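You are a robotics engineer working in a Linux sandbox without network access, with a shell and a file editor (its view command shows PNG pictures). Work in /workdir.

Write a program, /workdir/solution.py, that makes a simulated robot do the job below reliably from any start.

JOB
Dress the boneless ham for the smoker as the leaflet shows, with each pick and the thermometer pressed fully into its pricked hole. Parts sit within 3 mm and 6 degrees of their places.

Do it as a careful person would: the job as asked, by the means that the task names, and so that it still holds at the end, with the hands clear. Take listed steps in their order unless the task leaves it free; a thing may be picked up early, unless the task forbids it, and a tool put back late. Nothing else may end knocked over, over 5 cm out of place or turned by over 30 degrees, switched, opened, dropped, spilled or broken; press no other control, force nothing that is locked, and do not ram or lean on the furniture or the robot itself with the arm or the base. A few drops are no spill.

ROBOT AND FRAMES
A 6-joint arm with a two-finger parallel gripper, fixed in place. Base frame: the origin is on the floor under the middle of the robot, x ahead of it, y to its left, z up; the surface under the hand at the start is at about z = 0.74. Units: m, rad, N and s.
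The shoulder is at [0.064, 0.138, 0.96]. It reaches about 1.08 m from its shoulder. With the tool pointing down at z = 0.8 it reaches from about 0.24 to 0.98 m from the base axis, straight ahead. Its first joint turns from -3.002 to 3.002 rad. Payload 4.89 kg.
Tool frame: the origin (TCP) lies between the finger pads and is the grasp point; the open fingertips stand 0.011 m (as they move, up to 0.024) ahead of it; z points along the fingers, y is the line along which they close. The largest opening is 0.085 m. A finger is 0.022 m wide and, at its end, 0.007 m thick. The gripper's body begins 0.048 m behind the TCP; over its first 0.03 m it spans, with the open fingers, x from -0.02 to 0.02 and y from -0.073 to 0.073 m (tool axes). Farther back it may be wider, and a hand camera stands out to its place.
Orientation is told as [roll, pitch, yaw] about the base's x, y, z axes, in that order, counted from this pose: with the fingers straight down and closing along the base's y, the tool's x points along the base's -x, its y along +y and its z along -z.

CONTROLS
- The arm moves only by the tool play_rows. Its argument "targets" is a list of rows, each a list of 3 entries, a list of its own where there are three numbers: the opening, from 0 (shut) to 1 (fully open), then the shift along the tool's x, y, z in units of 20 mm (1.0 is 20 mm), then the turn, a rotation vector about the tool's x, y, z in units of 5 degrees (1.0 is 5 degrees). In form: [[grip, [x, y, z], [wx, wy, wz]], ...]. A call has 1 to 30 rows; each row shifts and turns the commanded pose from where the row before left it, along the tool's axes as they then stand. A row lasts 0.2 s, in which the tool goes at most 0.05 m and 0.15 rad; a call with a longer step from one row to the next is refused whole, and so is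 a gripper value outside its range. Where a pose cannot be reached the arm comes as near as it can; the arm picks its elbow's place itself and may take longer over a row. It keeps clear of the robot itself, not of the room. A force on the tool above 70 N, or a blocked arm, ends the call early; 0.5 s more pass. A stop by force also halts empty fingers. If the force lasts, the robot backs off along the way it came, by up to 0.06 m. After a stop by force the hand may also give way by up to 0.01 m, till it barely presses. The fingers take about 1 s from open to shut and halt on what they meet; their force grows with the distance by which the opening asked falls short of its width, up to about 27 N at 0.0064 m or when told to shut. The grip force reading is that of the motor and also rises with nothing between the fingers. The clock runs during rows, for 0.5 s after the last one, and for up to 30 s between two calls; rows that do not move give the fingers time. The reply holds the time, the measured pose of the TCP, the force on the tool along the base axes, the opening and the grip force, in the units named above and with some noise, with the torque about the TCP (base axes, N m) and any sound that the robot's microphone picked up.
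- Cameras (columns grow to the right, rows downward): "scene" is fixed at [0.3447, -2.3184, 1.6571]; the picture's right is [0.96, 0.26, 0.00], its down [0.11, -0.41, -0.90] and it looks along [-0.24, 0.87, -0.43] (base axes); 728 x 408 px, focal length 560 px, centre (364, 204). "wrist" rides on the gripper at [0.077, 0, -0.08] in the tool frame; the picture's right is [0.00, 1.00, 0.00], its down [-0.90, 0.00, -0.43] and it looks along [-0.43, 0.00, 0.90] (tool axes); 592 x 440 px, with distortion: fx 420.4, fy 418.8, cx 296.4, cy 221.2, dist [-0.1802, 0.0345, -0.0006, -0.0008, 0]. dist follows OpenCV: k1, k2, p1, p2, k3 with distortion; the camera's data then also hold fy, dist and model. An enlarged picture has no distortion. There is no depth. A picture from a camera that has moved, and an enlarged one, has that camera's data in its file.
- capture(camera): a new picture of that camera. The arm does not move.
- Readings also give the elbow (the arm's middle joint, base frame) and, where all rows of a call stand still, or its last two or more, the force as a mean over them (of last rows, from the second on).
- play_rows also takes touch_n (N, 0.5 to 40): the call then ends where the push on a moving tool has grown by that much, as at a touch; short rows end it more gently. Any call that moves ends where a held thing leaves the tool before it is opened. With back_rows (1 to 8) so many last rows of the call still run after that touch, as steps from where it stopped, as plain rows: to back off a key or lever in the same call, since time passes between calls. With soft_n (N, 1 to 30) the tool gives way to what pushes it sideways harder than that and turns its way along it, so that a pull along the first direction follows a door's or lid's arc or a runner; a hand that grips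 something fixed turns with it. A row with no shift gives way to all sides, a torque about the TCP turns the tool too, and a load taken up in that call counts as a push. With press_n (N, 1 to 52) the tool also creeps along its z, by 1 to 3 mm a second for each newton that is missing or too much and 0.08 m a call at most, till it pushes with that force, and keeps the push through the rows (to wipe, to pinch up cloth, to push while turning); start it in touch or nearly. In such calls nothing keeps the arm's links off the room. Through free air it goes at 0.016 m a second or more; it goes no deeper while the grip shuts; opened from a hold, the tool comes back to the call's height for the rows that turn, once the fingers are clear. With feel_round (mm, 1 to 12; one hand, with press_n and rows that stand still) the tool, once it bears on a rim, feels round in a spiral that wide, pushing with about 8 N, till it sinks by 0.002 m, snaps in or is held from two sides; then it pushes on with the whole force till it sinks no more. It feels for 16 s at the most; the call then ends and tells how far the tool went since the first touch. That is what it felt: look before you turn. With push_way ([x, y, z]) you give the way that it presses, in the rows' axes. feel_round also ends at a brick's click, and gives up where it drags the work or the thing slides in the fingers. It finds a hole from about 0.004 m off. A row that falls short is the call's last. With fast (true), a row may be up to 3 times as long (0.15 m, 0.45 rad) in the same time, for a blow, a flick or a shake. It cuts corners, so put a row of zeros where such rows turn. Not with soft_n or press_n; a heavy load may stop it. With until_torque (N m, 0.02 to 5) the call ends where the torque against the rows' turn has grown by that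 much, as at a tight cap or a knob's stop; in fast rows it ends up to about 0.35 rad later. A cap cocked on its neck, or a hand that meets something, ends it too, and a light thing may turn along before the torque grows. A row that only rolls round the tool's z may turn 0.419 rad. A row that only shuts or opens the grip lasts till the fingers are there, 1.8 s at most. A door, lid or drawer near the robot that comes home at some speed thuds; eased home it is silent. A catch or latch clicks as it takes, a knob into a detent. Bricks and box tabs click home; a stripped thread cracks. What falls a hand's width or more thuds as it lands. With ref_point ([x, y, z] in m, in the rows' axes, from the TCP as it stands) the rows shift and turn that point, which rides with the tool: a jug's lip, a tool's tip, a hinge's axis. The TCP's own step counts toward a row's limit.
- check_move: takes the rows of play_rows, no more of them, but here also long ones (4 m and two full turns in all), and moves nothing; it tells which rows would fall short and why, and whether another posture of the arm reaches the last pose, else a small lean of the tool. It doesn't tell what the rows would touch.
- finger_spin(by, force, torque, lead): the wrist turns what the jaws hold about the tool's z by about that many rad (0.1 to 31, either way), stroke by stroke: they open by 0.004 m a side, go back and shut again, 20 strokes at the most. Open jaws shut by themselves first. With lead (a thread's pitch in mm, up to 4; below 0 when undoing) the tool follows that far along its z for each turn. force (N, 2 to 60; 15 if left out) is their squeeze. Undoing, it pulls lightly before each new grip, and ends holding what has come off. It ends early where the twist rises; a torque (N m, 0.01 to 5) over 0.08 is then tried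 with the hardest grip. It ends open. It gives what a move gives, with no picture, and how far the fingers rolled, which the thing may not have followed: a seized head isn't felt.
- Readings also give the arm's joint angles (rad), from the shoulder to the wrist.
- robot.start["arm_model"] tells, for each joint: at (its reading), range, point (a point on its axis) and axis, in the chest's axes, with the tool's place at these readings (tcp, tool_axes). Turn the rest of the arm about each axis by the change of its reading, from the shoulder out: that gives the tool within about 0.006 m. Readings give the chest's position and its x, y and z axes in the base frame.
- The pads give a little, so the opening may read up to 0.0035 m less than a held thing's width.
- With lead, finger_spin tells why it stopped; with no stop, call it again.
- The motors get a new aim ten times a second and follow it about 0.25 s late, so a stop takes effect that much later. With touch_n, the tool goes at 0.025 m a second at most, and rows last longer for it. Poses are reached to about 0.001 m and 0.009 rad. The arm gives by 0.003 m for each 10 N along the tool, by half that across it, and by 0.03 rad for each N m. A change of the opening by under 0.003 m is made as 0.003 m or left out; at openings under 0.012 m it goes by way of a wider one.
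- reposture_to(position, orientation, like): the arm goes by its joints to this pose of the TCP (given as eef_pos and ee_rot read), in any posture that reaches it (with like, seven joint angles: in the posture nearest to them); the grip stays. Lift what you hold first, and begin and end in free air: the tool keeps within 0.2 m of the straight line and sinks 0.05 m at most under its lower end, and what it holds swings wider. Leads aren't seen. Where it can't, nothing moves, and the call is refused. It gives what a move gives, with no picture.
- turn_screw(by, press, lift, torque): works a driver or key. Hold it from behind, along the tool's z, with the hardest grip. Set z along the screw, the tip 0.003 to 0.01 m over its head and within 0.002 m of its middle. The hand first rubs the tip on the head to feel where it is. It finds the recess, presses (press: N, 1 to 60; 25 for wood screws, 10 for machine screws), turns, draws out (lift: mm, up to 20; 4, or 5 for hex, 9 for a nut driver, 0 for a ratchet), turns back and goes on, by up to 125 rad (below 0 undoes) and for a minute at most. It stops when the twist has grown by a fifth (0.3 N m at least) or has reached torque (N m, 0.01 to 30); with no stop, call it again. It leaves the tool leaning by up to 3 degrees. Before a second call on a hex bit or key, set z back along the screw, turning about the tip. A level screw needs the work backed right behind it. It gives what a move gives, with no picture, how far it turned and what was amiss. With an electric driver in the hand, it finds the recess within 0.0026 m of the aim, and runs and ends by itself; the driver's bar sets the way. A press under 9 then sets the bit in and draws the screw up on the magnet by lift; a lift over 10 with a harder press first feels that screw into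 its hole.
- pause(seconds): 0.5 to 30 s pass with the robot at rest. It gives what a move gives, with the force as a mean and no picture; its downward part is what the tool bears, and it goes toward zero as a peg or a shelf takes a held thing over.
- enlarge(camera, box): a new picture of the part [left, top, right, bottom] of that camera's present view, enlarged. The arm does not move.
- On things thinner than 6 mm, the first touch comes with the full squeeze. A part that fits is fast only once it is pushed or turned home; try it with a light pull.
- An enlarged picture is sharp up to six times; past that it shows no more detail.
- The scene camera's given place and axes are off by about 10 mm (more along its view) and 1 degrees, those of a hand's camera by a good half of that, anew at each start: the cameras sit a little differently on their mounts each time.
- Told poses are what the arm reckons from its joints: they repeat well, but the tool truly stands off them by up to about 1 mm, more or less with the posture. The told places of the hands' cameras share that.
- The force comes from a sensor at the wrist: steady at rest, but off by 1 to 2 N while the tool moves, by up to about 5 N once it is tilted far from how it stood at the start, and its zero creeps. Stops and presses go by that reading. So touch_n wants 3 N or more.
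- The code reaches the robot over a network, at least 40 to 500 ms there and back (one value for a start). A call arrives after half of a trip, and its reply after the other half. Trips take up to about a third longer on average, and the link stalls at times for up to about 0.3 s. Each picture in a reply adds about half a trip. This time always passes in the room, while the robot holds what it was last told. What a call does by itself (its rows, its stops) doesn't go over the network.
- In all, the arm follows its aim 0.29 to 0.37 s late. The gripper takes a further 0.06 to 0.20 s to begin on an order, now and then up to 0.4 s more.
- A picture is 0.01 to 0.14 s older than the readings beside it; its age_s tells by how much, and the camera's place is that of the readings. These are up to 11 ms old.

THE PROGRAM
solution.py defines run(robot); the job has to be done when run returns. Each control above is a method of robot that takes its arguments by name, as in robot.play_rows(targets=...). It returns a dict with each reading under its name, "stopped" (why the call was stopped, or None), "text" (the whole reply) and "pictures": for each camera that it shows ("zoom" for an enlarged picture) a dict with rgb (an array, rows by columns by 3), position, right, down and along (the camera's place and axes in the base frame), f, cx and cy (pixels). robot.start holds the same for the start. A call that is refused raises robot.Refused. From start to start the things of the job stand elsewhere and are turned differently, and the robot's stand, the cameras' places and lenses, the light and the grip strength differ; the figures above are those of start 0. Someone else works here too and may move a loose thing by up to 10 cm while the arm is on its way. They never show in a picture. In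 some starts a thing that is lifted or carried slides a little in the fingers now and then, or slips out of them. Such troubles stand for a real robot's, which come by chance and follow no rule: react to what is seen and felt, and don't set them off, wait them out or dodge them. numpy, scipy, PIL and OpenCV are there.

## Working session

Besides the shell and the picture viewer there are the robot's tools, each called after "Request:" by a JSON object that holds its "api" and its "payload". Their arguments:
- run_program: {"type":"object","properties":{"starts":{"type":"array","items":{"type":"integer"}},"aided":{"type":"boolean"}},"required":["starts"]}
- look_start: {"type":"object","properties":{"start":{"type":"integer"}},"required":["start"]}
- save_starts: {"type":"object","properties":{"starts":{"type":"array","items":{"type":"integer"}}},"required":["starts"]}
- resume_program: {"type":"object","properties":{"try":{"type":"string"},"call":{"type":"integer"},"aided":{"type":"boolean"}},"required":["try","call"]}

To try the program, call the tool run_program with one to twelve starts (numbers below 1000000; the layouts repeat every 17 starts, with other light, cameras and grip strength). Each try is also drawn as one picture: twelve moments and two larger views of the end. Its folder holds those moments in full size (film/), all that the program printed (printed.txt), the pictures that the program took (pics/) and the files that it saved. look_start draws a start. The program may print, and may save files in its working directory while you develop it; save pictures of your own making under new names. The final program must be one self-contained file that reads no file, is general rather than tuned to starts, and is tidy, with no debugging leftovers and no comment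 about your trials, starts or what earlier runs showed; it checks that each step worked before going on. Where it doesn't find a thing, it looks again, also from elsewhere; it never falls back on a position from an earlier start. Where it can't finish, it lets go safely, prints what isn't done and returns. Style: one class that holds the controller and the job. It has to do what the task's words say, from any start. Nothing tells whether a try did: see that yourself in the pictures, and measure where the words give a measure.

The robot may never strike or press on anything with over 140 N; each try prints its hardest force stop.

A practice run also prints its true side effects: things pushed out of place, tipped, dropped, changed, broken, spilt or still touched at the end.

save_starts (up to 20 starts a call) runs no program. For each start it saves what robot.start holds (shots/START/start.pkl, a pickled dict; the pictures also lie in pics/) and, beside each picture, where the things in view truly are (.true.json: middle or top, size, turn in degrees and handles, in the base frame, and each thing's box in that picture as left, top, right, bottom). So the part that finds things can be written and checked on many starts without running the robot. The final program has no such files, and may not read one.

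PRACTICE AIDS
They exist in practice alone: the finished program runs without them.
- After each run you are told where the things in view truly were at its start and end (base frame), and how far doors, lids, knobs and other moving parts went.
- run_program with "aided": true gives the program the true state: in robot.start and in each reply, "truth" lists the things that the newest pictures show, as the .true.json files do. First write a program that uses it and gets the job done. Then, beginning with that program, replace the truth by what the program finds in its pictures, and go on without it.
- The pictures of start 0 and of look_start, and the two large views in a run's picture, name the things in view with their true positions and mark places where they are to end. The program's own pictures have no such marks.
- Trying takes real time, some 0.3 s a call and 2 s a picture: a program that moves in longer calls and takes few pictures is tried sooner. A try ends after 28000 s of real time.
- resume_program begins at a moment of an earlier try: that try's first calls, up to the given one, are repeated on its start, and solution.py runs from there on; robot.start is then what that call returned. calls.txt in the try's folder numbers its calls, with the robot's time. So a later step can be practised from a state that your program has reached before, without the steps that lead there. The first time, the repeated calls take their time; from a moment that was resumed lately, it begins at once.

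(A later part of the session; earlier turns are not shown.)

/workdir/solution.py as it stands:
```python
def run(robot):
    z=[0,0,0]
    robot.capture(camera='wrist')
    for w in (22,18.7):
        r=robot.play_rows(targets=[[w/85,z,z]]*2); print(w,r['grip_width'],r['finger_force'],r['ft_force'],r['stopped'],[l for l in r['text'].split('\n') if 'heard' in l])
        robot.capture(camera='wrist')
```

View /workdir/tmp/a.png

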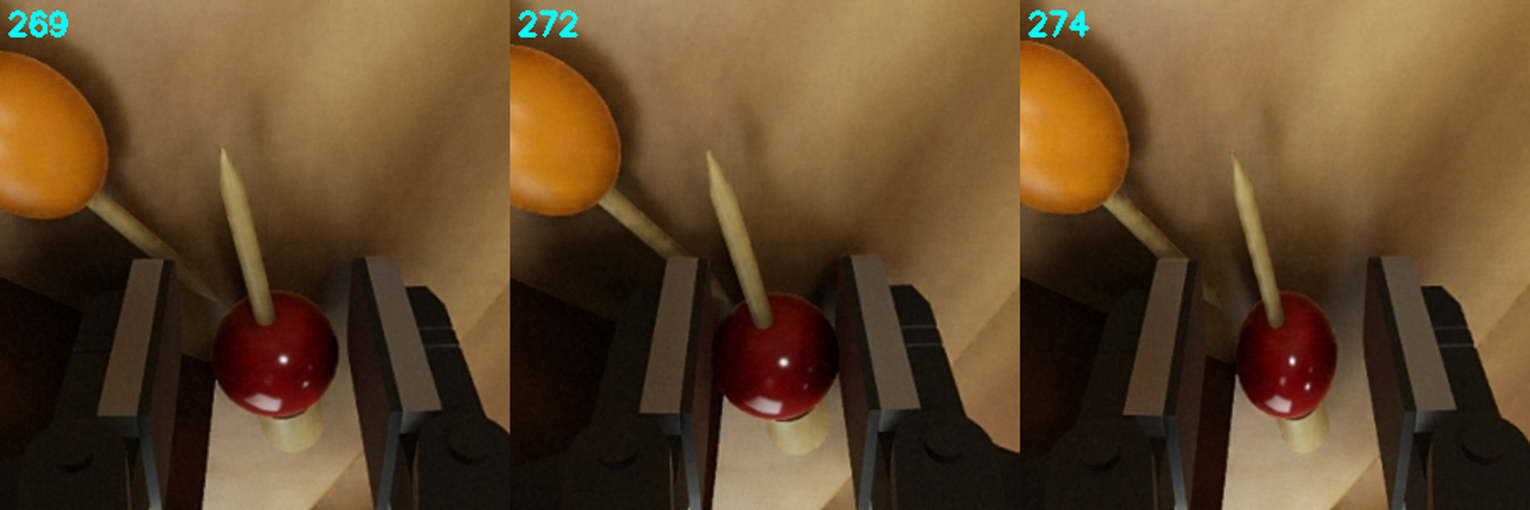

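```bash
cd /workdir && ls && wc -l src/* && cat build.sh && cat src/00_head* src/10_move*
```

```text
base.py
build.sh
cal.py
dev.py
dev_common.py
ed.py
exp1.py
exp2.py
exp3.py
g1.py
g2.py
g3.py
g4.py
h.py
lib.py
m.py
mock.py
mont.py
only.py
pics
runs
shots
show.py
sm.py
solution.py
src
start0
t1.py
t10.py
t11.py
t12.py
t13.py
t14.py
t15.py
t16.py
t17.py
t18.py
t19.py
t2.py
t3.py
t4.py
t5.py
t6.py
t7.py
t8.py
t9.py
tmp
  332 src/00_head.py
  199 src/10_move.py
  256 src/20_see.py
  292 src/25_parts.py
  170 src/30_look.py
  162 src/40_plan.py
  254 src/50_job.py
 1665 total
#!/bin/bash
cat src/*.py "$@" > solution.py
"""Dress the ham as the leaflet shows: four pineapple rings round the diagonal holes, a cherry
pick through each, four kumquat picks in the outer holes, then the thermometer in the middle.

Everything is found with the hand camera, which is first calibrated on the ham's pricked holes.
Lengths are in metres, angles in radians.
"""
import itertools
from types import SimpleNamespace as Record

import cv2
import numpy as np
from scipy.optimize import least_squares
from scipy.spatial import ConvexHull
from scipy.spatial.transform import Rotation

MM = 0.001
DEG = np.pi / 180
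EX, EY, UP = np.eye(3)

# The hand: its axes when pointing down, its largest opening and its camera's nominal mount.
TOOL_DOWN = np.diag([-1.0, 1.0, -1.0])
WIDEST = 85 * MM
LENS = np.array([77, 0, -80]) * MM
LENS_AXES = Rotation.from_euler("YZ", [-25.5, 90], degrees=True).as_matrix()
TABLE_HEIGHT = 0.74

# The ham's holes about the middle of its top, and the leaflet's steps with the holes they use.
HAM_HOLES = np.array([[0, 0, 0], [41.5, 41.5, 0], [-41.5, 41.5, 0], [41.5, -41.5, 0],
                      [-41.5, -41.5, 0], [0, 76, 0], [83, 0, 0], [-83, 0, 0], [0, -76, 0]]) * MM
HAM_TOP = 102 * MM
STEPS = [("ring", (1, 2, 3, 4)), ("cherry", (1, 2, 3, 4)), ("kumquat", (5, 6, 7, 8)),
         ("thermometer", (0,))]

# The carving board with its two racks and its block (x, y and z spans, z from the table).
BOARD_BOXES = np.array([[[-380, 380], [-150, 150], [-30, 12]], [[179, 211], [-109, 109], [-30, 52]],
                        [[244, 276], [-109, 109], [-30, 52]], [[317, 353], [-18, 18], [-30, 66]]]) * MM
RACK_HOLES = np.array([[x, y, 52] for x in (195, 260) for y in (-90, -30, 30, 90)]
                      + [[335, 0, 66]]) * MM

# Where the arm keeps out, about the board: the window's wall with its sill, the back wall and its shelf.
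WALLS = np.array([[[-1500, -610], [-2000, 2000], [-300, 1500]], [[-2000, 2000], [490, 1500], [-300, 1500]],
                  [[-2000, 2000], [280, 1500], [690, 1500]]]) * MM

# The leaflet on its stand: width, length and slope.
LEAFLET = (0.42, 0.32, 55 * DEG)

# Parts as solids round an axis that runs from the head (fruit, dial) to the point:
# (form, from, to, radius, bore).
SHAPES = {kind: [(form, *(MM * np.array(size))) for form, *size in pieces] for kind, pieces in {
    "ring": [("rod", -5.8, 5.8, 34.5, 14.5)],
    "cherry": [("ball", -11, 11, 11, 0), ("rod", -25.3, -12, 6, 0), ("spike", 10, 46, 1.7, 0)],
    "kumquat": [("ball", -14.7, 14.7, 11, 0), ("rod", -29.3, -16, 6, 0), ("spike", 14, 50, 1.7, 0)],
    "thermometer": [("rod", -5.5, 6, 21, 0), ("rod", 6, 50, 5, 0), ("spike", 50, 100, 1.7, 0)],
}.items()}
POINT = 6 * MM

# How far from the head's centre a part's lowest point lies when it is home, and its hole's mouth.
SEAT = {"ring": 6 * MM, "cherry": 10 * MM, "kumquat": 14 * MM, "thermometer": 50 * MM}
CROWN = {"cherry": 26 * MM, "kumquat": 30 * MM, "thermometer": 6 * MM}
KNOB_REST = {"cherry": 20 * MM, "kumquat": 24 * MM}
PICKS = ("cherry", "kumquat")

# Where parts can be gripped: (name, place on the axis, width, skews of the jaws, reluctance).
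PICK_SKEWS = (0, -10, 10, -22, 22, -35, 35)
GRIPS = {"ring": [("head", 0, 69.5, (0,), 0)],
         "cherry": [("head", 0, 22, PICK_SKEWS, 0), ("knob", -20, 12, (0,), 2), ("stick", 26, 3.4, (0,), 4),
                    ("ends", 10, 71, (-90, -80, 80, 90), 4)],
         "kumquat": [("head", 0, 22, PICK_SKEWS, 0), ("knob", -24, 12, (0,), 2), ("stick", 29, 3.4, (0,), 4),
                     ("ends", 10, 79, (-90, -80, 80, 90), 4)],
         "thermometer": [("head", 0, 42, (0,), 0), ("stem", 24, 10, (0,), 1), ("stem", 36, 10, (0,), 2)]}

# What a grip is good for: to set the part in, to turn it in the jaws first, or only to move it.
PLACE, PIVOT, LAY_DOWN = range(3)

# The gap that counts as free air, the overlap that only brushes a loose part, and the way in to a grip.
FAR, BRUSH, HOVER = 30 * MM, 1.5 * MM, 65 * MM


def unit(v):
    return v / np.maximum(np.linalg.norm(v, axis=-1, keepdims=True), 1e-12)


def turn(vector):
    return Rotation.from_rotvec(vector).as_matrix()


def angle_between(a, b):
    return float(np.arccos(np.clip(a @ b, -1, 1)))


def shortest_turn(a, b):
    return turn(unit(np.cross(a, b)) * angle_between(a, b))


def heading(yaw, dip=0.0):
    """Unit vectors with this bearing that point this far below the level."""
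    yaw, dip = np.broadcast_arrays(yaw, dip)
    return np.stack([np.cos(yaw) * np.cos(dip), np.sin(yaw) * np.cos(dip), -np.sin(dip)], -1)


def bearing(v):
    return np.arctan2(v[..., 1], v[..., 0])


def across(axis):
    """Two unit vectors square to the axis and to each other; the first is level if it can be."""
    first = unit(np.cross(axis, UP if abs(axis[2]) < 0.99 else EX))
    return first, np.cross(axis, first)


def hand_axes(yaw, pitch=0.0):
    return turn(np.multiply.outer(yaw, UP)) @ turn(np.multiply.outer(pitch, EY)) @ TOOL_DOWN


def ramp(values, low, high):
    return np.clip((values - low) / (high - low), 0, 1)


def box_corners(spans):
    return np.array(list(itertools.product(*spans)), float)


def hull_planes(points):
    return np.unique(ConvexHull(points).equations.round(7), axis=0).astype(np.float32)


def convex_solid(points):
    return Record(planes=hull_planes(points), low=points.min(0), high=points.max(0))


def gap_to(planes, points):
    """How far points are outside a convex solid, at least (below zero: inside)."""
    return (points @ planes[:, :3].T + planes[:, 3]).max(-1)


def ray_entry(planes, origin, rays):
    """Where rays enter a convex solid, in multiples of their length; infinite where they miss."""
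    rate = rays @ planes[:, :3].T
    rate[np.abs(rate) < 1e-9] = 1e-9
    meet = -(planes[:, :3] @ origin + planes[:, 3]).astype(np.float32) / rate
    near = np.where(rate < 0, meet, -np.inf).max(-1)
    far = np.where(rate > 0, meet, np.inf).min(-1)
    return np.where((near < far) & (near > 0), near, np.inf)


def finger_reach(opening):
    """How far the fingertips stand ahead of the TCP; they swing on links of 57.5 mm."""
    return np.sqrt((57.5 * MM) ** 2 - (opening / 2 - 5.7 * MM) ** 2) - 33 * MM


def hand_blocks(opening):
    """The hand as eight-cornered blocks in tool axes: pads first, then fingers, links and body."""
    half, tip = opening / 2 / MM, finger_reach(opening) / MM
    knuckle = (61 + 0.1 * half, -66 - 0.55 * half)

    def prism(depth, quad):
        return np.array([[x, y, z] for x in (-depth, depth) for y, z in quad])

    one_side = [prism(11, [(half, tip - 38), (half, tip), (half + 6.8, tip - 38), (half + 6.8, tip)]),
                prism(10, [(half + 6, tip - 38), (half + 6, tip - 6), (half + 12.7, tip - 38),
                           (half + 12, tip - 6)]),
                prism(13.5, [(half + 1, tip - 50), (half + 1, tip - 37), (half + 31, tip - 55),
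                             (half + 27, tip - 43)]),
                prism(17, [(7, -80), (half + 1, tip - 48), knuckle, (half + 31, tip - 53)])]
    blocks = [block * [1, side, 1] for block in one_side for side in (1, -1)]
    blocks += [prism(20, [(-43, -105), (-22, -49), (43, -105), (22, -49)]),
               box_corners([(-36, 36), (-36, 36), (-190, -103)]),
               box_corners([(-54, -31), (-14, 14), (-121, -83)]),
               np.array([[x, y, z] for y in (-14, 14)
                         for x, z in [(37, -118), (86, -80), (37, -126), (100, -108)]]),
               np.array([[x, y, z] for y in (-14, 14)
                         for x, z in [(63, -92), (86, -80), (74, -116), (100, -104)]])]
    return [block * MM for block in blocks]


def block_skin(corners, spacing):
    """Points spread over the faces of an eight-cornered block."""
    cube = corners.reshape(2, 2, 2, 3)
    counts = [int(np.linalg.norm(np.diff(cube, axis=k), axis=-1).max() / spacing) + 2 for k in range(3)]
    grid = box_corners([np.linspace(0, 1, n) for n in counts])
    grid = grid[((grid == 0) | (grid == 1)).any(1)]
    share = np.stack([1 - grid, grid], -1)
    return np.einsum("ni,nj,nk,ijkd->nd", share[:, 0], share[:, 1], share[:, 2], cube)


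def part_length(part):
    """From the centre of a part's head to its far end."""
    return SHAPES[part.kind][-1][2]


def part_tip(part):
    return part.at + part_length(part) * part.axis


def moved(part, at, axes):
    return Record(kind=part.kind, at=at + axes @ part.at, axis=axes @ part.axis)


def part_gap(part, points):
    """About how far points are outside a part (below zero: inside)."""
    offset = points - part.at
    along = offset @ part.axis
    out = np.sqrt(np.maximum((offset ** 2).sum(-1) - along ** 2, 0))
    gaps = []
    for form, low, high, radius, bore in SHAPES[part.kind]:
        middle, half = (low + high) / 2, (high - low) / 2
        if form == "ball":
            gaps.append((np.hypot((along - middle) / half, out / radius) - 1) * radius)
        else:
            if form == "spike":
                radius = radius * np.minimum((high - along) / POINT, 1)
            side = np.maximum(out - radius, bore - out) if bore else out - radius
            gaps.append(np.maximum(side, np.abs(along - middle) - half))
    return np.min(gaps, 0)


def part_skin(part, spacing=3 * MM):
    """Points spread over a part's surface."""
    first, second = across(part.axis)
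    points = []
    for form, low, high, radius, bore in SHAPES[part.kind]:
        for share in np.linspace(-1, 1, int((high - low) / spacing) + 2):
            r = radius * np.sqrt(1 - share ** 2) if form == "ball" else radius
            radii = np.arange(r, bore, -2 * spacing) if abs(share) == 1 and r else [r]
            for r in radii:
                angle = np.linspace(0, 2 * np.pi, int(2 * np.pi * r / spacing) + 1, endpoint=False)[:, None]
                points.append(part.axis * ((low + high) + share * (high - low)) / 2
                              + r * (np.cos(angle) * first + np.sin(angle) * second))
    return part.at + np.vstack(points)


def part_outline(part, eye):
    """Points on the edges that a part shows to this eye, and their normals."""
    axis = part.axis
    first, second = across(axis)
    toward = eye - part.at - axis * ((eye - part.at) @ axis)
    found = []
    for form, low, high, radius, bore in SHAPES[part.kind]:
        if form == "ball":
            stretch = radius * np.eye(3) + ((high - low) / 2 - radius) * np.outer(axis, axis)
            seen_from = np.linalg.solve(stretch, eye - part.at)
            far = np.linalg.norm(seen_from)
            one, two = across(seen_from / far)
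            angle = np.linspace(0, 2 * np.pi, 48, endpoint=False)[:, None]
            limb = seen_from / far ** 2 + np.sqrt(1 - far ** -2) * (np.cos(angle) * one + np.sin(angle) * two)
            found.append((limb @ stretch, (np.cos(angle) * two - np.sin(angle) * one) @ stretch))
            continue
        lean = radius / max(np.linalg.norm(toward), 1e-9)
        for side in (1, -1) if lean < 1 else ():
            out = lean * unit(toward) + side * np.sqrt(1 - lean ** 2) * np.cross(axis, unit(toward))
            along = np.arange(low + MM, high - (POINT if form == "spike" else MM), 1.6 * MM)[:, None]
            found.append((along * axis + radius * out, np.tile(axis, (len(along), 1))))
            if form == "spike":
                share = np.linspace(0.3, 0.85, 6)[:, None]
                found.append((high * axis + share * (radius * out - POINT * axis),
                              np.tile(POINT * axis - radius * out, (len(share), 1))))
        if form == "rod":
            for along, r in itertools.product((low, high), (radius, bore) if bore else (radius,)):
                angle = np.linspace(0, 2 * np.pi, int(12 + r / (0.6 * MM)), endpoint=False)[:, None]
                found.append((along * axis + r * (np.cos(angle) * first + np.sin(angle) * second),
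                              np.cos(angle) * second - np.sin(angle) * first))
    offsets, tangents = (np.vstack(x) for x in zip(*found))
    points = part.at + offsets
    rays = unit(eye - points)
    steps = np.r_[0.7, 1.5, 2.5, 4:30:2, 30:112:4][:, None, None] * MM
    shown = part_gap(part, points + steps * rays).min(0) > -0.15 * MM
    return points[shown], unit(np.cross(tangents, rays))[shown]


def overlaps(part, kind, centre):
    """Whether a head of this kind at this centre would be the same thing as the part, or inside it."""
    if part.kind == kind:
        return np.linalg.norm(part.at - centre) < {"ring": 10, "thermometer": 40}.get(kind, 15) * MM
    return kind != "ring" and part_gap(part, centre) < 2 * MM


def gaps_to(things, points):
    """The least gap, up to FAR, between each row of points and these solids or parts."""
    flat = points.reshape(-1, 3)
    gaps = np.full(len(flat), FAR, np.float32)
    least, most = flat.min(0) - FAR, flat.max(0) + FAR
    for thing in things:
        solid = hasattr(thing, "planes")
        ends = [thing.low, thing.high] if solid else [thing.at, part_tip(thing)]
        rim = 0 if solid else 35 * MM
        low, high = np.min(ends, 0) - rim, np.max(ends, 0) + rim
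        if (low < most).all() and (high > least).all():
            near = np.flatnonzero(flat[:, 2] < high[2] + FAR)
            near = near[((flat[near] > low - FAR) & (flat[near] < high + FAR)).all(1)]
            gaps[near] = np.minimum(gaps[near], gap_to(thing.planes, flat[near]) if solid
                                    else part_gap(thing, flat[near]))
    return gaps.reshape(points.shape[:-1]).min(-1)


def crowding(fixed, loose, own):
    """The cost of the hand's gaps to fixed things, to other parts and to the part that it is after."""
    cost = np.maximum(4 - fixed / MM, 0) ** 2 / 5 + np.clip(4 - loose / MM, 0, 6) * 0.6 + 8 * (loose < -BRUSH)
    return np.where((fixed > MM) & (own > MM), cost, np.inf)


def carried(at, axes, points):
    """Points given in tool axes, for each of many poses of the tool."""
    return (at[:, None] + points @ axes.transpose(0, 2, 1)).astype(np.float32)


def climb(score, start, spread, rng, count=600, rounds=6):
    """Random search from a start, narrowing round the best tries; gives the best and its score."""
    middle, spread = np.array(start, float), np.array(spread, float)
    for _ in range(rounds):
        tries = middle + spread * rng.standard_normal((count, len(middle)))
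        tries[0] = middle
        scores = score(tries)
        order = np.argsort(-scores)[:count // 25]
        middle, spread = tries[order[0]], np.maximum(tries[order].std(0), 0.35 * spread)
    return middle, float(scores[order[0]])


def spaced(scored, least, apart):
    """The (place, score) pairs over a least score, best first, without those close to a better one."""
    kept = []
    for at, score in sorted(scored, key=lambda pair: -pair[1]):
        if score > least and all(np.linalg.norm(at - other) > apart for other, _ in kept):
            kept.append((at, score))
    return kept


class Trouble(Exception):
    """A step did not go as planned."""


class HamDresser:
    """The controller and the job."""

    def __init__(self, robot):
        self.robot = robot
        self.rng = np.random.default_rng(0)
        self.snaps = 0
        self.read(robot.start)
        self.learn_arm(robot.start)
        self.aim, self.aim_axes, self.asked = self.at, self.axes, WIDEST
        self.mount, self.told_shift, self.lens_axes = np.zeros(6), np.zeros(3), np.eye(3)
        self.wood = None
        self.hands = {}
        self.solids = {}
        self.loose = []
        self.home = {}
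        self.held = None
        self.tries = self.setbacks = self.surveys = 0

    # ---------------------------------------------------------------- the arm and the hand

    def read(self, reply):
        self.at = np.array(reply["eef_pos"], float)
        self.axes = Rotation.from_euler("xyz", reply["ee_rot"]).as_matrix() @ TOOL_DOWN
        self.force = np.array(reply["ft_force"], float)
        self.opening = reply["grip_width"]
        self.squeeze = reply["finger_force"]
        self.stopped = reply["stopped"]
        self.snaps += "snap" in reply["text"]

    def learn_arm(self, start):
        """Takes the arm's link lengths and joint ranges from its model."""
        model = start["arm_model"]
        point, axis = np.array(model["point"]), np.array(model["axis"])
        upper, fore = np.linalg.norm(np.cross(point[[3, 4]] - point[[1, 3]], axis[1]), axis=1)
        self.arm = Record(pivot=np.array(start["chest position"]) + point[0] @ np.array(start["chest axes"]),
                          offset=(point[5] - point[0]) @ axis[1], upper=upper, fore=fore,
                          wrist=abs((point[6] - point[5]) @ axis[5]), tool=(model["tcp"] - point[5]) @ axis[6],
                          most_roll=model["range"][6][1], most_bend=model["range"][3][1])

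    def posture(self, at, way):
        """Where the arm's joints stand with the TCP at this place and the fingers pointing this way."""
        arm = self.arm
        wrist = at - arm.tool * way
        flat = wrist - arm.pivot
        radius = np.hypot(flat[..., 0], flat[..., 1])
        pan = np.arctan2(flat[..., 1], flat[..., 0]) - np.arcsin(np.minimum(arm.offset / radius, 1))
        ahead, side = heading(pan), heading(pan + np.pi / 2)
        link = unit(np.cross(way, side))
        knuckle = wrist - arm.wrist * link
        out, high = ((knuckle - arm.pivot) * ahead).sum(-1), (knuckle - arm.pivot)[..., 2]
        span = np.hypot(out, high)
        bend = np.arccos(np.clip((span ** 2 - arm.upper ** 2 - arm.fore ** 2) / (2 * arm.upper * arm.fore), -1, 1))
        lift = np.arctan2(high, out) + np.arctan2(arm.fore * np.sin(bend), arm.upper + arm.fore * np.cos(bend))
        elbow, cuff = arm.pivot + arm.upper * heading(pan, -lift), knuckle - arm.offset * side
        return Record(joints=np.stack([wrist, knuckle, (knuckle + cuff) / 2, cuff, (3 * cuff + elbow) / 4], -2), link=link,
                      reachable=(radius > arm.offset + 0.08) & (out > 0.05) & (bend > 0.4)
                      & (bend < arm.most_bend - 0.15))

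    def roll_of(self, at, axes):
        """The angle of the arm's last joint at these poses."""
        link = self.posture(at, axes[..., 2]).link
        return np.arctan2((link * axes[..., 1]).sum(-1), -(link * axes[..., 0]).sum(-1))

    def reachable(self, at, axes):
        """Which poses the arm can take, with its wrist clear of the fixed things."""
        posture = self.posture(at, axes[..., 2])
        good = posture.reachable & (np.abs(self.roll_of(at, axes)) < self.arm.most_roll - 0.08)
        for solid in self.solids.values():
            good &= gap_to(solid.planes, posture.joints).min(-1) > 75 * MM
        return good

    def hand_model(self, opening):
        """The hand's blocks as planes, and points on them, sparse and dense."""
        key = round(opening / MM)
        if key not in self.hands:
            blocks = hand_blocks(key * MM)
            spacings = np.array([3] * 4 + [6] * 2 + [8] * 3 + [14, 9, 9, 9]) * MM
            sparse, dense = (np.vstack([block_skin(block, scale * spacing) for block, spacing in zip(blocks, spacings)])
                             for scale in (4, 1))
            self.hands[key] = Record(planes=[hull_planes(block) for block in blocks], sparse=sparse, dense=dense)
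        return self.hands[key]

    def obstacles(self, loose=True):
        return [*self.solids.values(), *self.home.values(), *(self.loose if loose else [])]

    def clearance(self, at, axes, opening=None):
        """The least gap at each pose between anything known and the hand, as it is or empty at this opening."""
        skin = self.hand_model(max(self.opening, self.asked) if opening is None else opening).dense
        if self.held and opening is None:
            skin = np.vstack([skin, part_skin(self.held)])
        return gaps_to(self.obstacles(), carried(at, axes, skin))

    def play(self, places, axes, **options):
        """Takes the tool through these poses, one a row; tells whether it got to the end."""
        for first in range(0, len(places), 30):
            rows = []
            for at, now in zip(places[first:first + 30], axes[first:first + 30]):
                spin = Rotation.from_matrix(self.aim_axes.T @ now).as_rotvec()
                rows.append([float(self.asked / WIDEST), ((at - self.aim) @ self.aim_axes / (20 * MM)).tolist(),
                             (spin / (5 * DEG)).tolist()])
                self.aim, self.aim_axes = at, now
            self.read(self.robot.play_rows(targets=rows, **options))
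            if self.stopped or np.linalg.norm(self.at - self.aim) > 3 * MM + 0.4 * MM * np.linalg.norm(self.force):
                self.aim, self.aim_axes = self.at, self.axes
                return False
        return True

    def settle(self):
        """Comes to rest in free air, and counts further moves from where the tool then is."""
        self.read(self.robot.pause(seconds=0.5))
        self.aim, self.aim_axes = self.at, self.axes

    def line(self, at, axes=None, step=20 * MM):
        """Poses on a straight line from the present aim."""
        spin = np.zeros(3) if axes is None else Rotation.from_matrix(self.aim_axes.T @ axes).as_rotvec()
        count = int(max(np.linalg.norm(at - self.aim) / step, np.linalg.norm(spin) / 0.1)) + 1
        shares = np.arange(1, count + 1)[:, None] / count
        return self.aim + shares * (at - self.aim), self.aim_axes @ turn(shares * spin)

    def move(self, at, axes=None, step=20 * MM):
        """A straight move that is not meant to meet anything."""
        self.move_along(*self.line(at, axes, step))

    def feel(self, at, axes=None, force=6.0, step=5 * MM):
        """A slow straight move that ends at a touch; tells whether it met nothing."""
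        return self.play(*self.line(at, axes, step), touch_n=force)

    def lift(self, way=UP, height=HOVER):
        """Draws the hand straight back, slowly at first."""
        rises = np.r_[2, 5, 9, 15, 24:height / MM - 5:12, height / MM][:, None] * MM
        self.move_along(self.aim + rises * way, np.tile(self.aim_axes, (len(rises), 1, 1)))

    def move_along(self, places, axes):
        """Follows these poses and comes to rest; where it is stopped, it backs off the way it came."""
        way = [(self.aim, self.aim_axes), *zip(places, axes)]
        if self.play([*places, places[-1], places[-1]], [*axes, axes[-1], axes[-1]]):
            return
        stopped = self.stopped
        if stopped:
            got_to = np.argmin([np.linalg.norm(at - self.at) + 0.1 * np.linalg.norm(now - self.axes) for at, now in way])
            self.play(*self.line(*way[max(got_to - 3, 0)]))
        if stopped or np.linalg.norm(self.at - places[-1]) > 15 * MM:
            raise Trouble(stopped or "the arm fell short")

        self.asked = float(np.clip(opening, 0, WIDEST))
        for _ in range(3):
            if self.play([self.aim] * 2, [self.aim_axes] * 2):
                return

    def swing(self, start, end):
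        """Poses on an arc round the arm's foot, with the last joint turning within its range."""
        flat = np.array([start[0], end[0]]) - self.arm.pivot
        ends = np.c_[np.hypot(flat[:, 0], flat[:, 1]), np.arctan2(flat[:, 1], flat[:, 0]), flat[:, 2],
                     [self.roll_of(*start), self.roll_of(*end)], [start[1][:, 2], end[1][:, 2]]]

        def poses(shares):
            values = ends[0] + shares[:, None] * (ends[1] - ends[0])
            at = self.arm.pivot + values[:, :1] * heading(values[:, 1]) + values[:, 2:3] * UP
            way = unit(values[:, 4:])
            link = self.posture(at, way).link
            x = -np.cos(values[:, 3:4]) * link - np.sin(values[:, 3:4]) * np.cross(way, link)
            return at, np.stack([x, np.cross(way, x), way], -1)

        fine = np.linspace(0, 1, 60)
        at, axes = poses(fine)
        spins = Rotation.from_matrix(axes[:-1].transpose(0, 2, 1) @ axes[1:]).magnitude()
        rows = np.r_[0, np.cumsum(np.maximum(np.linalg.norm(np.diff(at, axis=0), axis=1) / 0.045, spins / 0.135) + 1e-6)]
        return poses(np.interp(np.linspace(0, rows[-1], int(rows[-1]) + 2)[1:], rows, fine))

    def route(self, at, axes, top):
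        """Poses that lead up to this height, round and down to a pose; or directly there if no height is given."""
        if top is None:
            return self.swing((self.aim, self.aim_axes), (at, axes))
        places, turns = self.swing((np.r_[self.aim[:2], top], self.aim_axes), (np.r_[at[:2], top], axes))
        rises = np.linspace(self.aim[2], top, int((top - self.aim[2]) / 0.04) + 2)
        sinks = np.linspace(top, at[2], int((top - at[2]) / 0.03) + 2)
        rises = [np.r_[self.aim[:2], z] for z in [*rises[1:], top]] if top > self.aim[2] + MM else []
        sinks = [np.r_[at[:2], z] for z in sinks] if top > at[2] + MM else []
        return (np.array([*rises, *places, *sinks]),
                np.array([*[self.aim_axes] * len(rises), *turns, *[axes] * len(sinks)]))

    def travel(self, at, axes):
        """Goes to a pose in free air, on as high a way as it takes to stay clear."""
        wanted = self.clearance(np.array([self.aim, at]), np.array([self.aim_axes, axes])).min() - 2 * MM
        level = max(self.aim[2], at[2])
        tops = [None] * bool(wanted > 25 * MM) + [level + rise for rise in (0, 0.03, 0.06, 0.1, 0.15, 0.2)]
        routes = []
        for top in tops:
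            places, turns = self.route(at, axes, top)
            between = (places + np.vstack([self.aim, places[:-1]])) / 2
            gap = min(self.clearance(places, turns).min(), self.clearance(between, turns).min())
            within_reach = self.reachable(places, turns).all()
            routes.append((gap >= min(wanted, 5 * MM), within_reach, gap, places, turns))
            if gap >= wanted and within_reach:
                break
        clear, _, _, places, turns = max(routes, key=lambda route: route[:3])
        if not clear:
            raise Trouble("there is no clear way for the arm")
        self.move_along(places, turns)
```

```bash
cd /workdir && cat src/20_see* 
```

```text
    # ---------------------------------------------------------------- pictures

    def make_view(self, picture):
        view = Record(rgb=picture["rgb"].astype(np.float32), told_at=np.array(picture["position"]),
                      told_axes=Rotation.from_matrix(
                          np.array([picture[k] for k in ("right", "down", "along")]).T).as_matrix(),
                      focal=np.array([picture["f"], picture.get("fy", picture["f"])]),
                      centre=np.array([picture["cx"], picture["cy"]]) - 0.5,
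                      dist=np.array(picture.get("dist", np.zeros(5))),
                      read_at=self.at, read_axes=self.axes, opening=self.opening, depth=None)
        self.place_view(view)
        return view

    def place_view(self, view):
        """Works out where the camera and the tool truly were for a picture."""
        told_at = view.told_at - self.told_shift
        view.at = told_at + view.told_axes @ self.mount[:3]
        view.axes = view.told_axes @ turn(self.mount[3:])
        view.tool_axes = view.told_axes @ self.lens_axes.T
        view.tool_at = told_at - view.tool_axes @ LENS

    @staticmethod
    def project(view, points):
        local = (points - view.at) @ view.axes
        depth = np.maximum(local[..., 2], 1e-3)
        x, y = np.clip(local[..., 0] / depth, -1.5, 1.5), np.clip(local[..., 1] / depth, -1.5, 1.5)
        k1, k2, p1, p2, _ = view.dist
        r2 = x * x + y * y
        gain = 1 + r2 * (k1 + k2 * r2)
        bent = np.stack([x * gain + 2 * p1 * x * y + p2 * (r2 + 2 * x * x),
                         y * gain + 2 * p2 * x * y + p1 * (r2 + 2 * y * y)], -1)
        return bent * view.focal + view.centre, depth

    @staticmethod
    def rays(view, pixels):
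        """Rays through pixels, scaled to a depth of one."""
        lens = np.array([[view.focal[0], 0, view.centre[0]], [0, view.focal[1], view.centre[1]], [0, 0, 1]])
        flat = cv2.undistortPointsIter(np.array(pixels, float).reshape(-1, 1, 2), lens, view.dist,
                                       None, None, (3, 15, 1e-6)).reshape(-1, 2)
        return np.c_[flat, np.ones(len(flat))] @ view.axes.T

    def on_level(self, view, pixels, height):
        rays = self.rays(view, pixels)
        return view.at + rays * ((height - view.at[2]) / np.minimum(rays[:, 2], -0.05))[:, None]

    @staticmethod
    def pick_up_pixels(image, pixels, outside=0.0):
        flat = pixels.reshape(-1, 2).astype(np.float32)
        padded = np.vstack([flat, np.zeros((-len(flat) % 512 or 512, 2), np.float32)]).reshape(-1, 512, 2)
        values = cv2.remap(image, padded, None, cv2.INTER_LINEAR, borderValue=(outside,) * 4)
        return values.reshape(-1, *image.shape[2:])[:len(flat)].reshape(pixels.shape[:-1] + image.shape[2:])

    def sample(self, view, image, points):
        return self.pick_up_pixels(image, self.project(view, points)[0])

    def visible(self, view, points):
        """Which points are in the picture and hidden by neither the hand nor the fixed things."""
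        pixels, depth = self.project(view, points)
        return depth < self.pick_up_pixels(view.depth, pixels) + 4 * MM

    def find_wood(self, views):
        """Takes the tint of the board, against which all colours are judged."""
        spots = self.placed(self.board, box_corners([np.r_[-0.37:-0.15:0.01, 0.29:0.37:0.01], np.r_[-0.14:0.14:0.01], (0.012,)]))
        colours = np.vstack([self.sample(view, view.rgb, spots) for view in views])
        logs = np.log(colours[colours[:, 0] > 0.7 * np.median(colours[colours[:, 0] > 0, 0])] + 5)
        self.wood = np.median(logs[:, 1:] - logs[:, :1], 0)

    def prepare(self, view):
        """Adds the expected depth and the colour maps, taken against the colour of the wood."""
        rows, columns = view.rgb.shape[:2]
        grid = np.stack(np.meshgrid(np.arange(columns // 3) * 3 + 1, np.arange(rows // 3) * 3 + 1), -1)
        rays = self.rays(view, grid).astype(np.float32)
        local, eye = rays @ view.tool_axes.astype(np.float32), (view.at - view.tool_at) @ view.tool_axes
        hand = np.min([ray_entry(p, eye, local) for p in self.hand_model(view.opening).planes[:9]], 0)
        hits = np.array([ray_entry(solid.planes, view.at, rays) for solid in self.solids.values()])

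        def spread(values, reach):
            small = cv2.erode(values.reshape(grid.shape[:2]).astype(np.float32), np.ones((reach, reach)))
            return cv2.resize(small, (columns, rows), interpolation=cv2.INTER_NEAREST)

        view.depth = np.minimum(spread(np.minimum(hits.min(0), 3), 1), spread(np.minimum(hand, 3), 3))
        view.clear = spread(np.isinf(hand), 7)
        behind = np.array(list(self.solids))[hits.argmin(0)]
        view.off_leaflet = spread(behind != "leaflet", 5)
        smooth = cv2.GaussianBlur(view.rgb, (0, 0), 0.8)
        logs = np.log(smooth + 5)
        tint = logs[..., 1:] - logs[..., :1]
        green, blue = np.moveaxis(tint - self.wood, -1, 0)
        lit = np.clip(smooth[..., 0] / 40 - 0.2, 0, 1) * view.clear
        yellow = ramp(np.maximum(2 * green, 3 * green) - blue, 0.15, 0.35) * ramp(green, -0.6, -0.45) * lit
        view.stripes = np.dstack([green / 0.22, logs[..., 1] / 0.6, blue / 0.6])
        view.maps = {"ring": yellow, "kumquat": yellow * (1 - 0.6 * ramp(green, 0.03, 0.11)),
                     "cherry": ramp(green, -0.55, -0.95) * lit,
                     "thermometer": ramp(blue, 0.15, 0.55) * ramp(green, -0.02, 0.08) * lit}
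        share = np.exp(self.wood).astype(np.float32)
        view.edges = np.dstack([smooth.mean(2), 3.5 * (smooth[..., 1] - share[0] * smooth[..., 0]),
                                1.5 * (smooth[..., 2] - share[1] * smooth[..., 0])])
        dx, dy = (cv2.Sobel(view.edges, cv2.CV_32F, k, 1 - k) / 8 for k in (1, 0))
        xx, yy, xy = (dx * dx).sum(2), (dy * dy).sum(2), (dx * dy).sum(2)
        slope = np.sqrt(xx + yy) + 1e-3
        grain = np.dstack([xx - yy, 2 * xy]) / (slope * (slope + 0.08 * (view.edges[..., 0] + 25)))[..., None]
        view.grain = [cv2.GaussianBlur(grain, (0, 0), 2.2), grain]
        return view

    # ---------------------------------------------------------------- finding the fixed things

    def find_marks(self, view):
        """Pixels of dark holes with a white rim."""
        red, blue = (cv2.GaussianBlur(view.rgb[..., k], (0, 0), 0.6) for k in (0, 2))
        pit = cv2.GaussianBlur(red, (0, 0), 4) - cv2.GaussianBlur(red, (0, 0), 1.5)
        spots = np.argwhere((pit == cv2.dilate(pit, np.ones((9, 9)))) & (pit > 8))[:, ::-1]
        angle = np.linspace(0, 2 * np.pi, 12, endpoint=False)
        circle = np.c_[np.cos(angle), np.sin(angle)]
        sizes = np.array([2.4, 3, 3.8, 4.8, 6, 7.5, 9.5])
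        rims = spots[:, None, None] + sizes[:, None, None] * circle
        rim = np.sort(self.pick_up_pixels(blue, rims), -1)[..., 1]
        beyond = np.median(self.pick_up_pixels(blue, 2 * rims - spots[:, None, None], 255), -1)
        contrast = rim - np.maximum(beyond, blue[spots[:, 1], spots[:, 0]][:, None])
        marks = []
        for spot, by_size in zip(spots.astype(float), contrast):
            if by_size.max() < 16:
                continue
            size = sizes[by_size.argmax()]
            patch = box_corners([np.linspace(-size, size, 15)] * 2)
            patch = patch[np.linalg.norm(patch, axis=1) <= size]
            for _ in range(4):
                values = self.pick_up_pixels(red, spot + patch)
                weight = np.maximum(0.35 * values.min() + 0.65 * np.percentile(values, 80) - values, 0) + 1e-6
                spot = spot + weight @ patch / weight.sum()
            marks.append(spot)
        return np.reshape(marks, (-1, 2))

    def find_ham(self, view):
        """Matches the pattern of holes in a picture; sets the ham's rough place if it is there."""
        marks = self.find_marks(view)[:40]
        if len(marks) < 7:
            return False
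        spots = self.on_level(view, marks, TABLE_HEIGHT + HAM_TOP)
        flat, pattern = spots[:, 0] + 1j * spots[:, 1], HAM_HOLES[:, 0] + 1j * HAM_HOLES[:, 1]
        best = (2.6, None, None)
        for middle, other in itertools.permutations(flat, 2):
            spin = (other - middle) / pattern[1]
            if 0.88 < abs(spin) < 1.12:
                misses = np.abs(middle + spin * pattern[:, None] - flat).min(1)
                cost = np.minimum(misses / (15 * MM), 1).sum()
                best = min(best, (cost, middle, spin), key=lambda entry: entry[0])
        _, middle, spin = best
        if middle is None:
            return False
        yaw = np.angle(spin if (spin * 1j / middle).real > 0 else -spin)
        self.ham = Record(at=np.array([middle.real, middle.imag, TABLE_HEIGHT + HAM_TOP]), yaw=yaw)
        self.holes = self.ham.at + HAM_HOLES @ turn(UP * yaw).T
        return True

    def match_holes(self, view):
        """Pairs the marks in a picture with the ham's holes: (hole numbers, pixels)."""
        marks = self.find_marks(view)
        if len(marks) < 3:
            return np.zeros(0, int), marks[:0]
        apart = self.on_level(view, marks, self.ham.at[2])[None] - self.holes[:, None]
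        shifts = [s for s in apart.reshape(-1, 3) if np.linalg.norm(s) < 40 * MM] or [np.zeros(3)]
        misses = min((np.linalg.norm(apart - s, axis=-1) for s in shifts),
                     key=lambda m: np.minimum(m.min(1), 12 * MM).sum())
        numbers = np.flatnonzero(misses.min(1) < 12 * MM)
        return numbers, marks[misses.argmin(1)[numbers]]

    def calibrate(self, views):
        """Finds the camera's true mount and the ham's holes from several pictures of them."""
        self.lens_axes = Rotation.from_matrix([v.read_axes.T @ v.told_axes for v in views]).mean().as_matrix()
        self.told_shift = np.mean([v.told_at - v.read_at - v.read_axes @ LENS for v in views], 0)
        matches = [self.match_holes(view) for view in views]
        if sum(len(numbers) >= 5 for numbers, _ in matches) < 4:
            return False

        def misses(x):
            self.mount = x[:6]
            self.ham = Record(at=x[6:9], yaw=x[9])
            self.holes = self.ham.at + (HAM_HOLES + x[10:].reshape(-1, 3)) @ turn(UP * x[9]).T
            result = [x[:6] * 15, x[10:] * 500]
            for view, (numbers, pixels) in zip(views, matches):
                self.place_view(view)
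                result.append((self.project(view, self.holes[numbers])[0] - pixels).ravel())
            return np.concatenate(result)

        start = np.r_[self.mount, self.ham.at, self.ham.yaw, np.zeros(HAM_HOLES.size)]
        fit = least_squares(misses, start, loss="soft_l1", f_scale=0.4, x_scale=MM)
        self.table = fit.x[8] - HAM_TOP
        return np.median(np.abs(misses(fit.x)[6 + HAM_HOLES.size:])) < 0.4

    def placed(self, pose, points):
        """Points given in the axes of a thing on the table, for one or many poses (x, y, yaw)."""
        x, y, yaw = np.moveaxis(np.asarray(pose)[..., None, :], -1, 0)
        cos, sin = np.cos(yaw), np.sin(yaw)
        return np.stack([x + cos * points[:, 0] - sin * points[:, 1], y + sin * points[:, 0] + cos * points[:, 1],
                         self.table + points[:, 2] + 0 * x], -1)

    def find_board(self, views):
        """Finds the board by the dark holes in its racks."""
        pits = []
        for view in views:
            red = np.log(view.rgb[..., 0] + 10)
            pit = cv2.morphologyEx(cv2.GaussianBlur(red, (0, 0), 0.7), cv2.MORPH_BLACKHAT, np.ones((9, 9)))
            pits.append([cv2.GaussianBlur(np.minimum(pit, 0.8), (0, 0), blur) for blur in (2.5, 1)])

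        def score(poses, sharp):
            points = self.placed(poses, RACK_HOLES)
            return np.sqrt(sum(self.sample(v, pit[sharp], points) for v, pit in zip(views, pits))).mean(-1)

        rough = max((climb(lambda poses: score(poses, 0), [*self.ham.at[:2], self.ham.yaw + flip],
                           [12 * MM, 12 * MM, 1.5 * DEG], self.rng, 3000) for flip in (0, np.pi)),
                    key=lambda result: result[1])[0]
        self.board, quality = climb(lambda poses: score(poses, 1), rough, [MM, MM, 0.2 * DEG], self.rng)
        return quality

    def find_leaflet(self, views):
        """Finds the standing leaflet by the white margins at its foot and sides."""
        whites = []
        for view in views:
            logs = np.log(cv2.GaussianBlur(view.rgb, (0, 0), 1.2) + 5)
            white = np.clip((logs[..., 2] - logs[..., 0] + 0.65) / 0.3, 0, 1) * np.clip(logs[..., 2] - 3.6, 0, 1)
            whites.append(white.astype(np.float32))

        def border(inset):
            foot = [[x, inset] for x in np.linspace(-0.19, 0.19, 14)]
            sides = [[side * (LEAFLET[0] / 2 - inset), y] for side in (1, -1) for y in np.linspace(0.02, 0.12, 6)]
            x, up = np.array(foot + sides).T
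            return np.c_[x, up * np.cos(LEAFLET[2]), up * np.sin(LEAFLET[2])]

        def score(poses, inset):
            inner, outer = self.placed(poses, border(inset)), self.placed(poses, border(-inset))
            return sum(np.maximum(self.sample(v, white, inner) - self.pick_up_pixels(
                white, self.project(v, outer)[0], 1.0), 0) for v, white in zip(views, whites)).mean(-1)

        start = [*(self.ham.at + 0.19 * heading(self.ham.yaw + np.pi / 2))[:2], self.ham.yaw]
        rough, _ = climb(lambda poses: score(poses, 8 * MM), start, [0.05, 0.05, 7 * DEG], self.rng, 5000)
        self.leaflet, quality = climb(lambda poses: score(poses, 2 * MM), rough, [4 * MM, 4 * MM, DEG], self.rng)
        return quality

    def model_fixed_things(self):
        angle = np.linspace(0, 2 * np.pi, 20, endpoint=False)
        oval = np.c_[np.cos(angle), np.sin(angle)]
        oval = np.sign(oval) * np.abs(oval) ** 0.77
        ham = np.vstack([np.c_[oval * size, np.full(len(oval), z)] for size, z in
                         [((122, 98), 10), ((133, 108), 57), ((127, 103), 88), ((114, 92), 102)]]) * MM
        width, length, lean = LEAFLET
        leaflet = np.array([[side * width / 2, y, z] for side in (1, -1) for y, z in
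                            [(0, 0), (length * np.cos(lean), length * np.sin(lean)), (length * np.cos(lean), 0)]])
        corners = {"table": self.placed(self.board, box_corners([(-2, 2), (-2, 2), (-0.3, 0)])),
                   "ham": self.placed([*self.ham.at[:2], self.ham.yaw], ham),
                   "leaflet": self.placed(self.leaflet, leaflet),
                   "stand": self.arm.pivot + box_corners([(-0.1, 0.1), (-0.1, 0.1), (-0.9, -0.05)])}
        names = "board", "inner rack", "outer rack", "block", "end wall", "back wall", "shelf"
        for name, spans in zip(names, [*BOARD_BOXES, *WALLS]):
            corners[name] = self.placed(self.board, box_corners(spans))
        self.solids = {name: convex_solid(points) for name, points in corners.items()}
```

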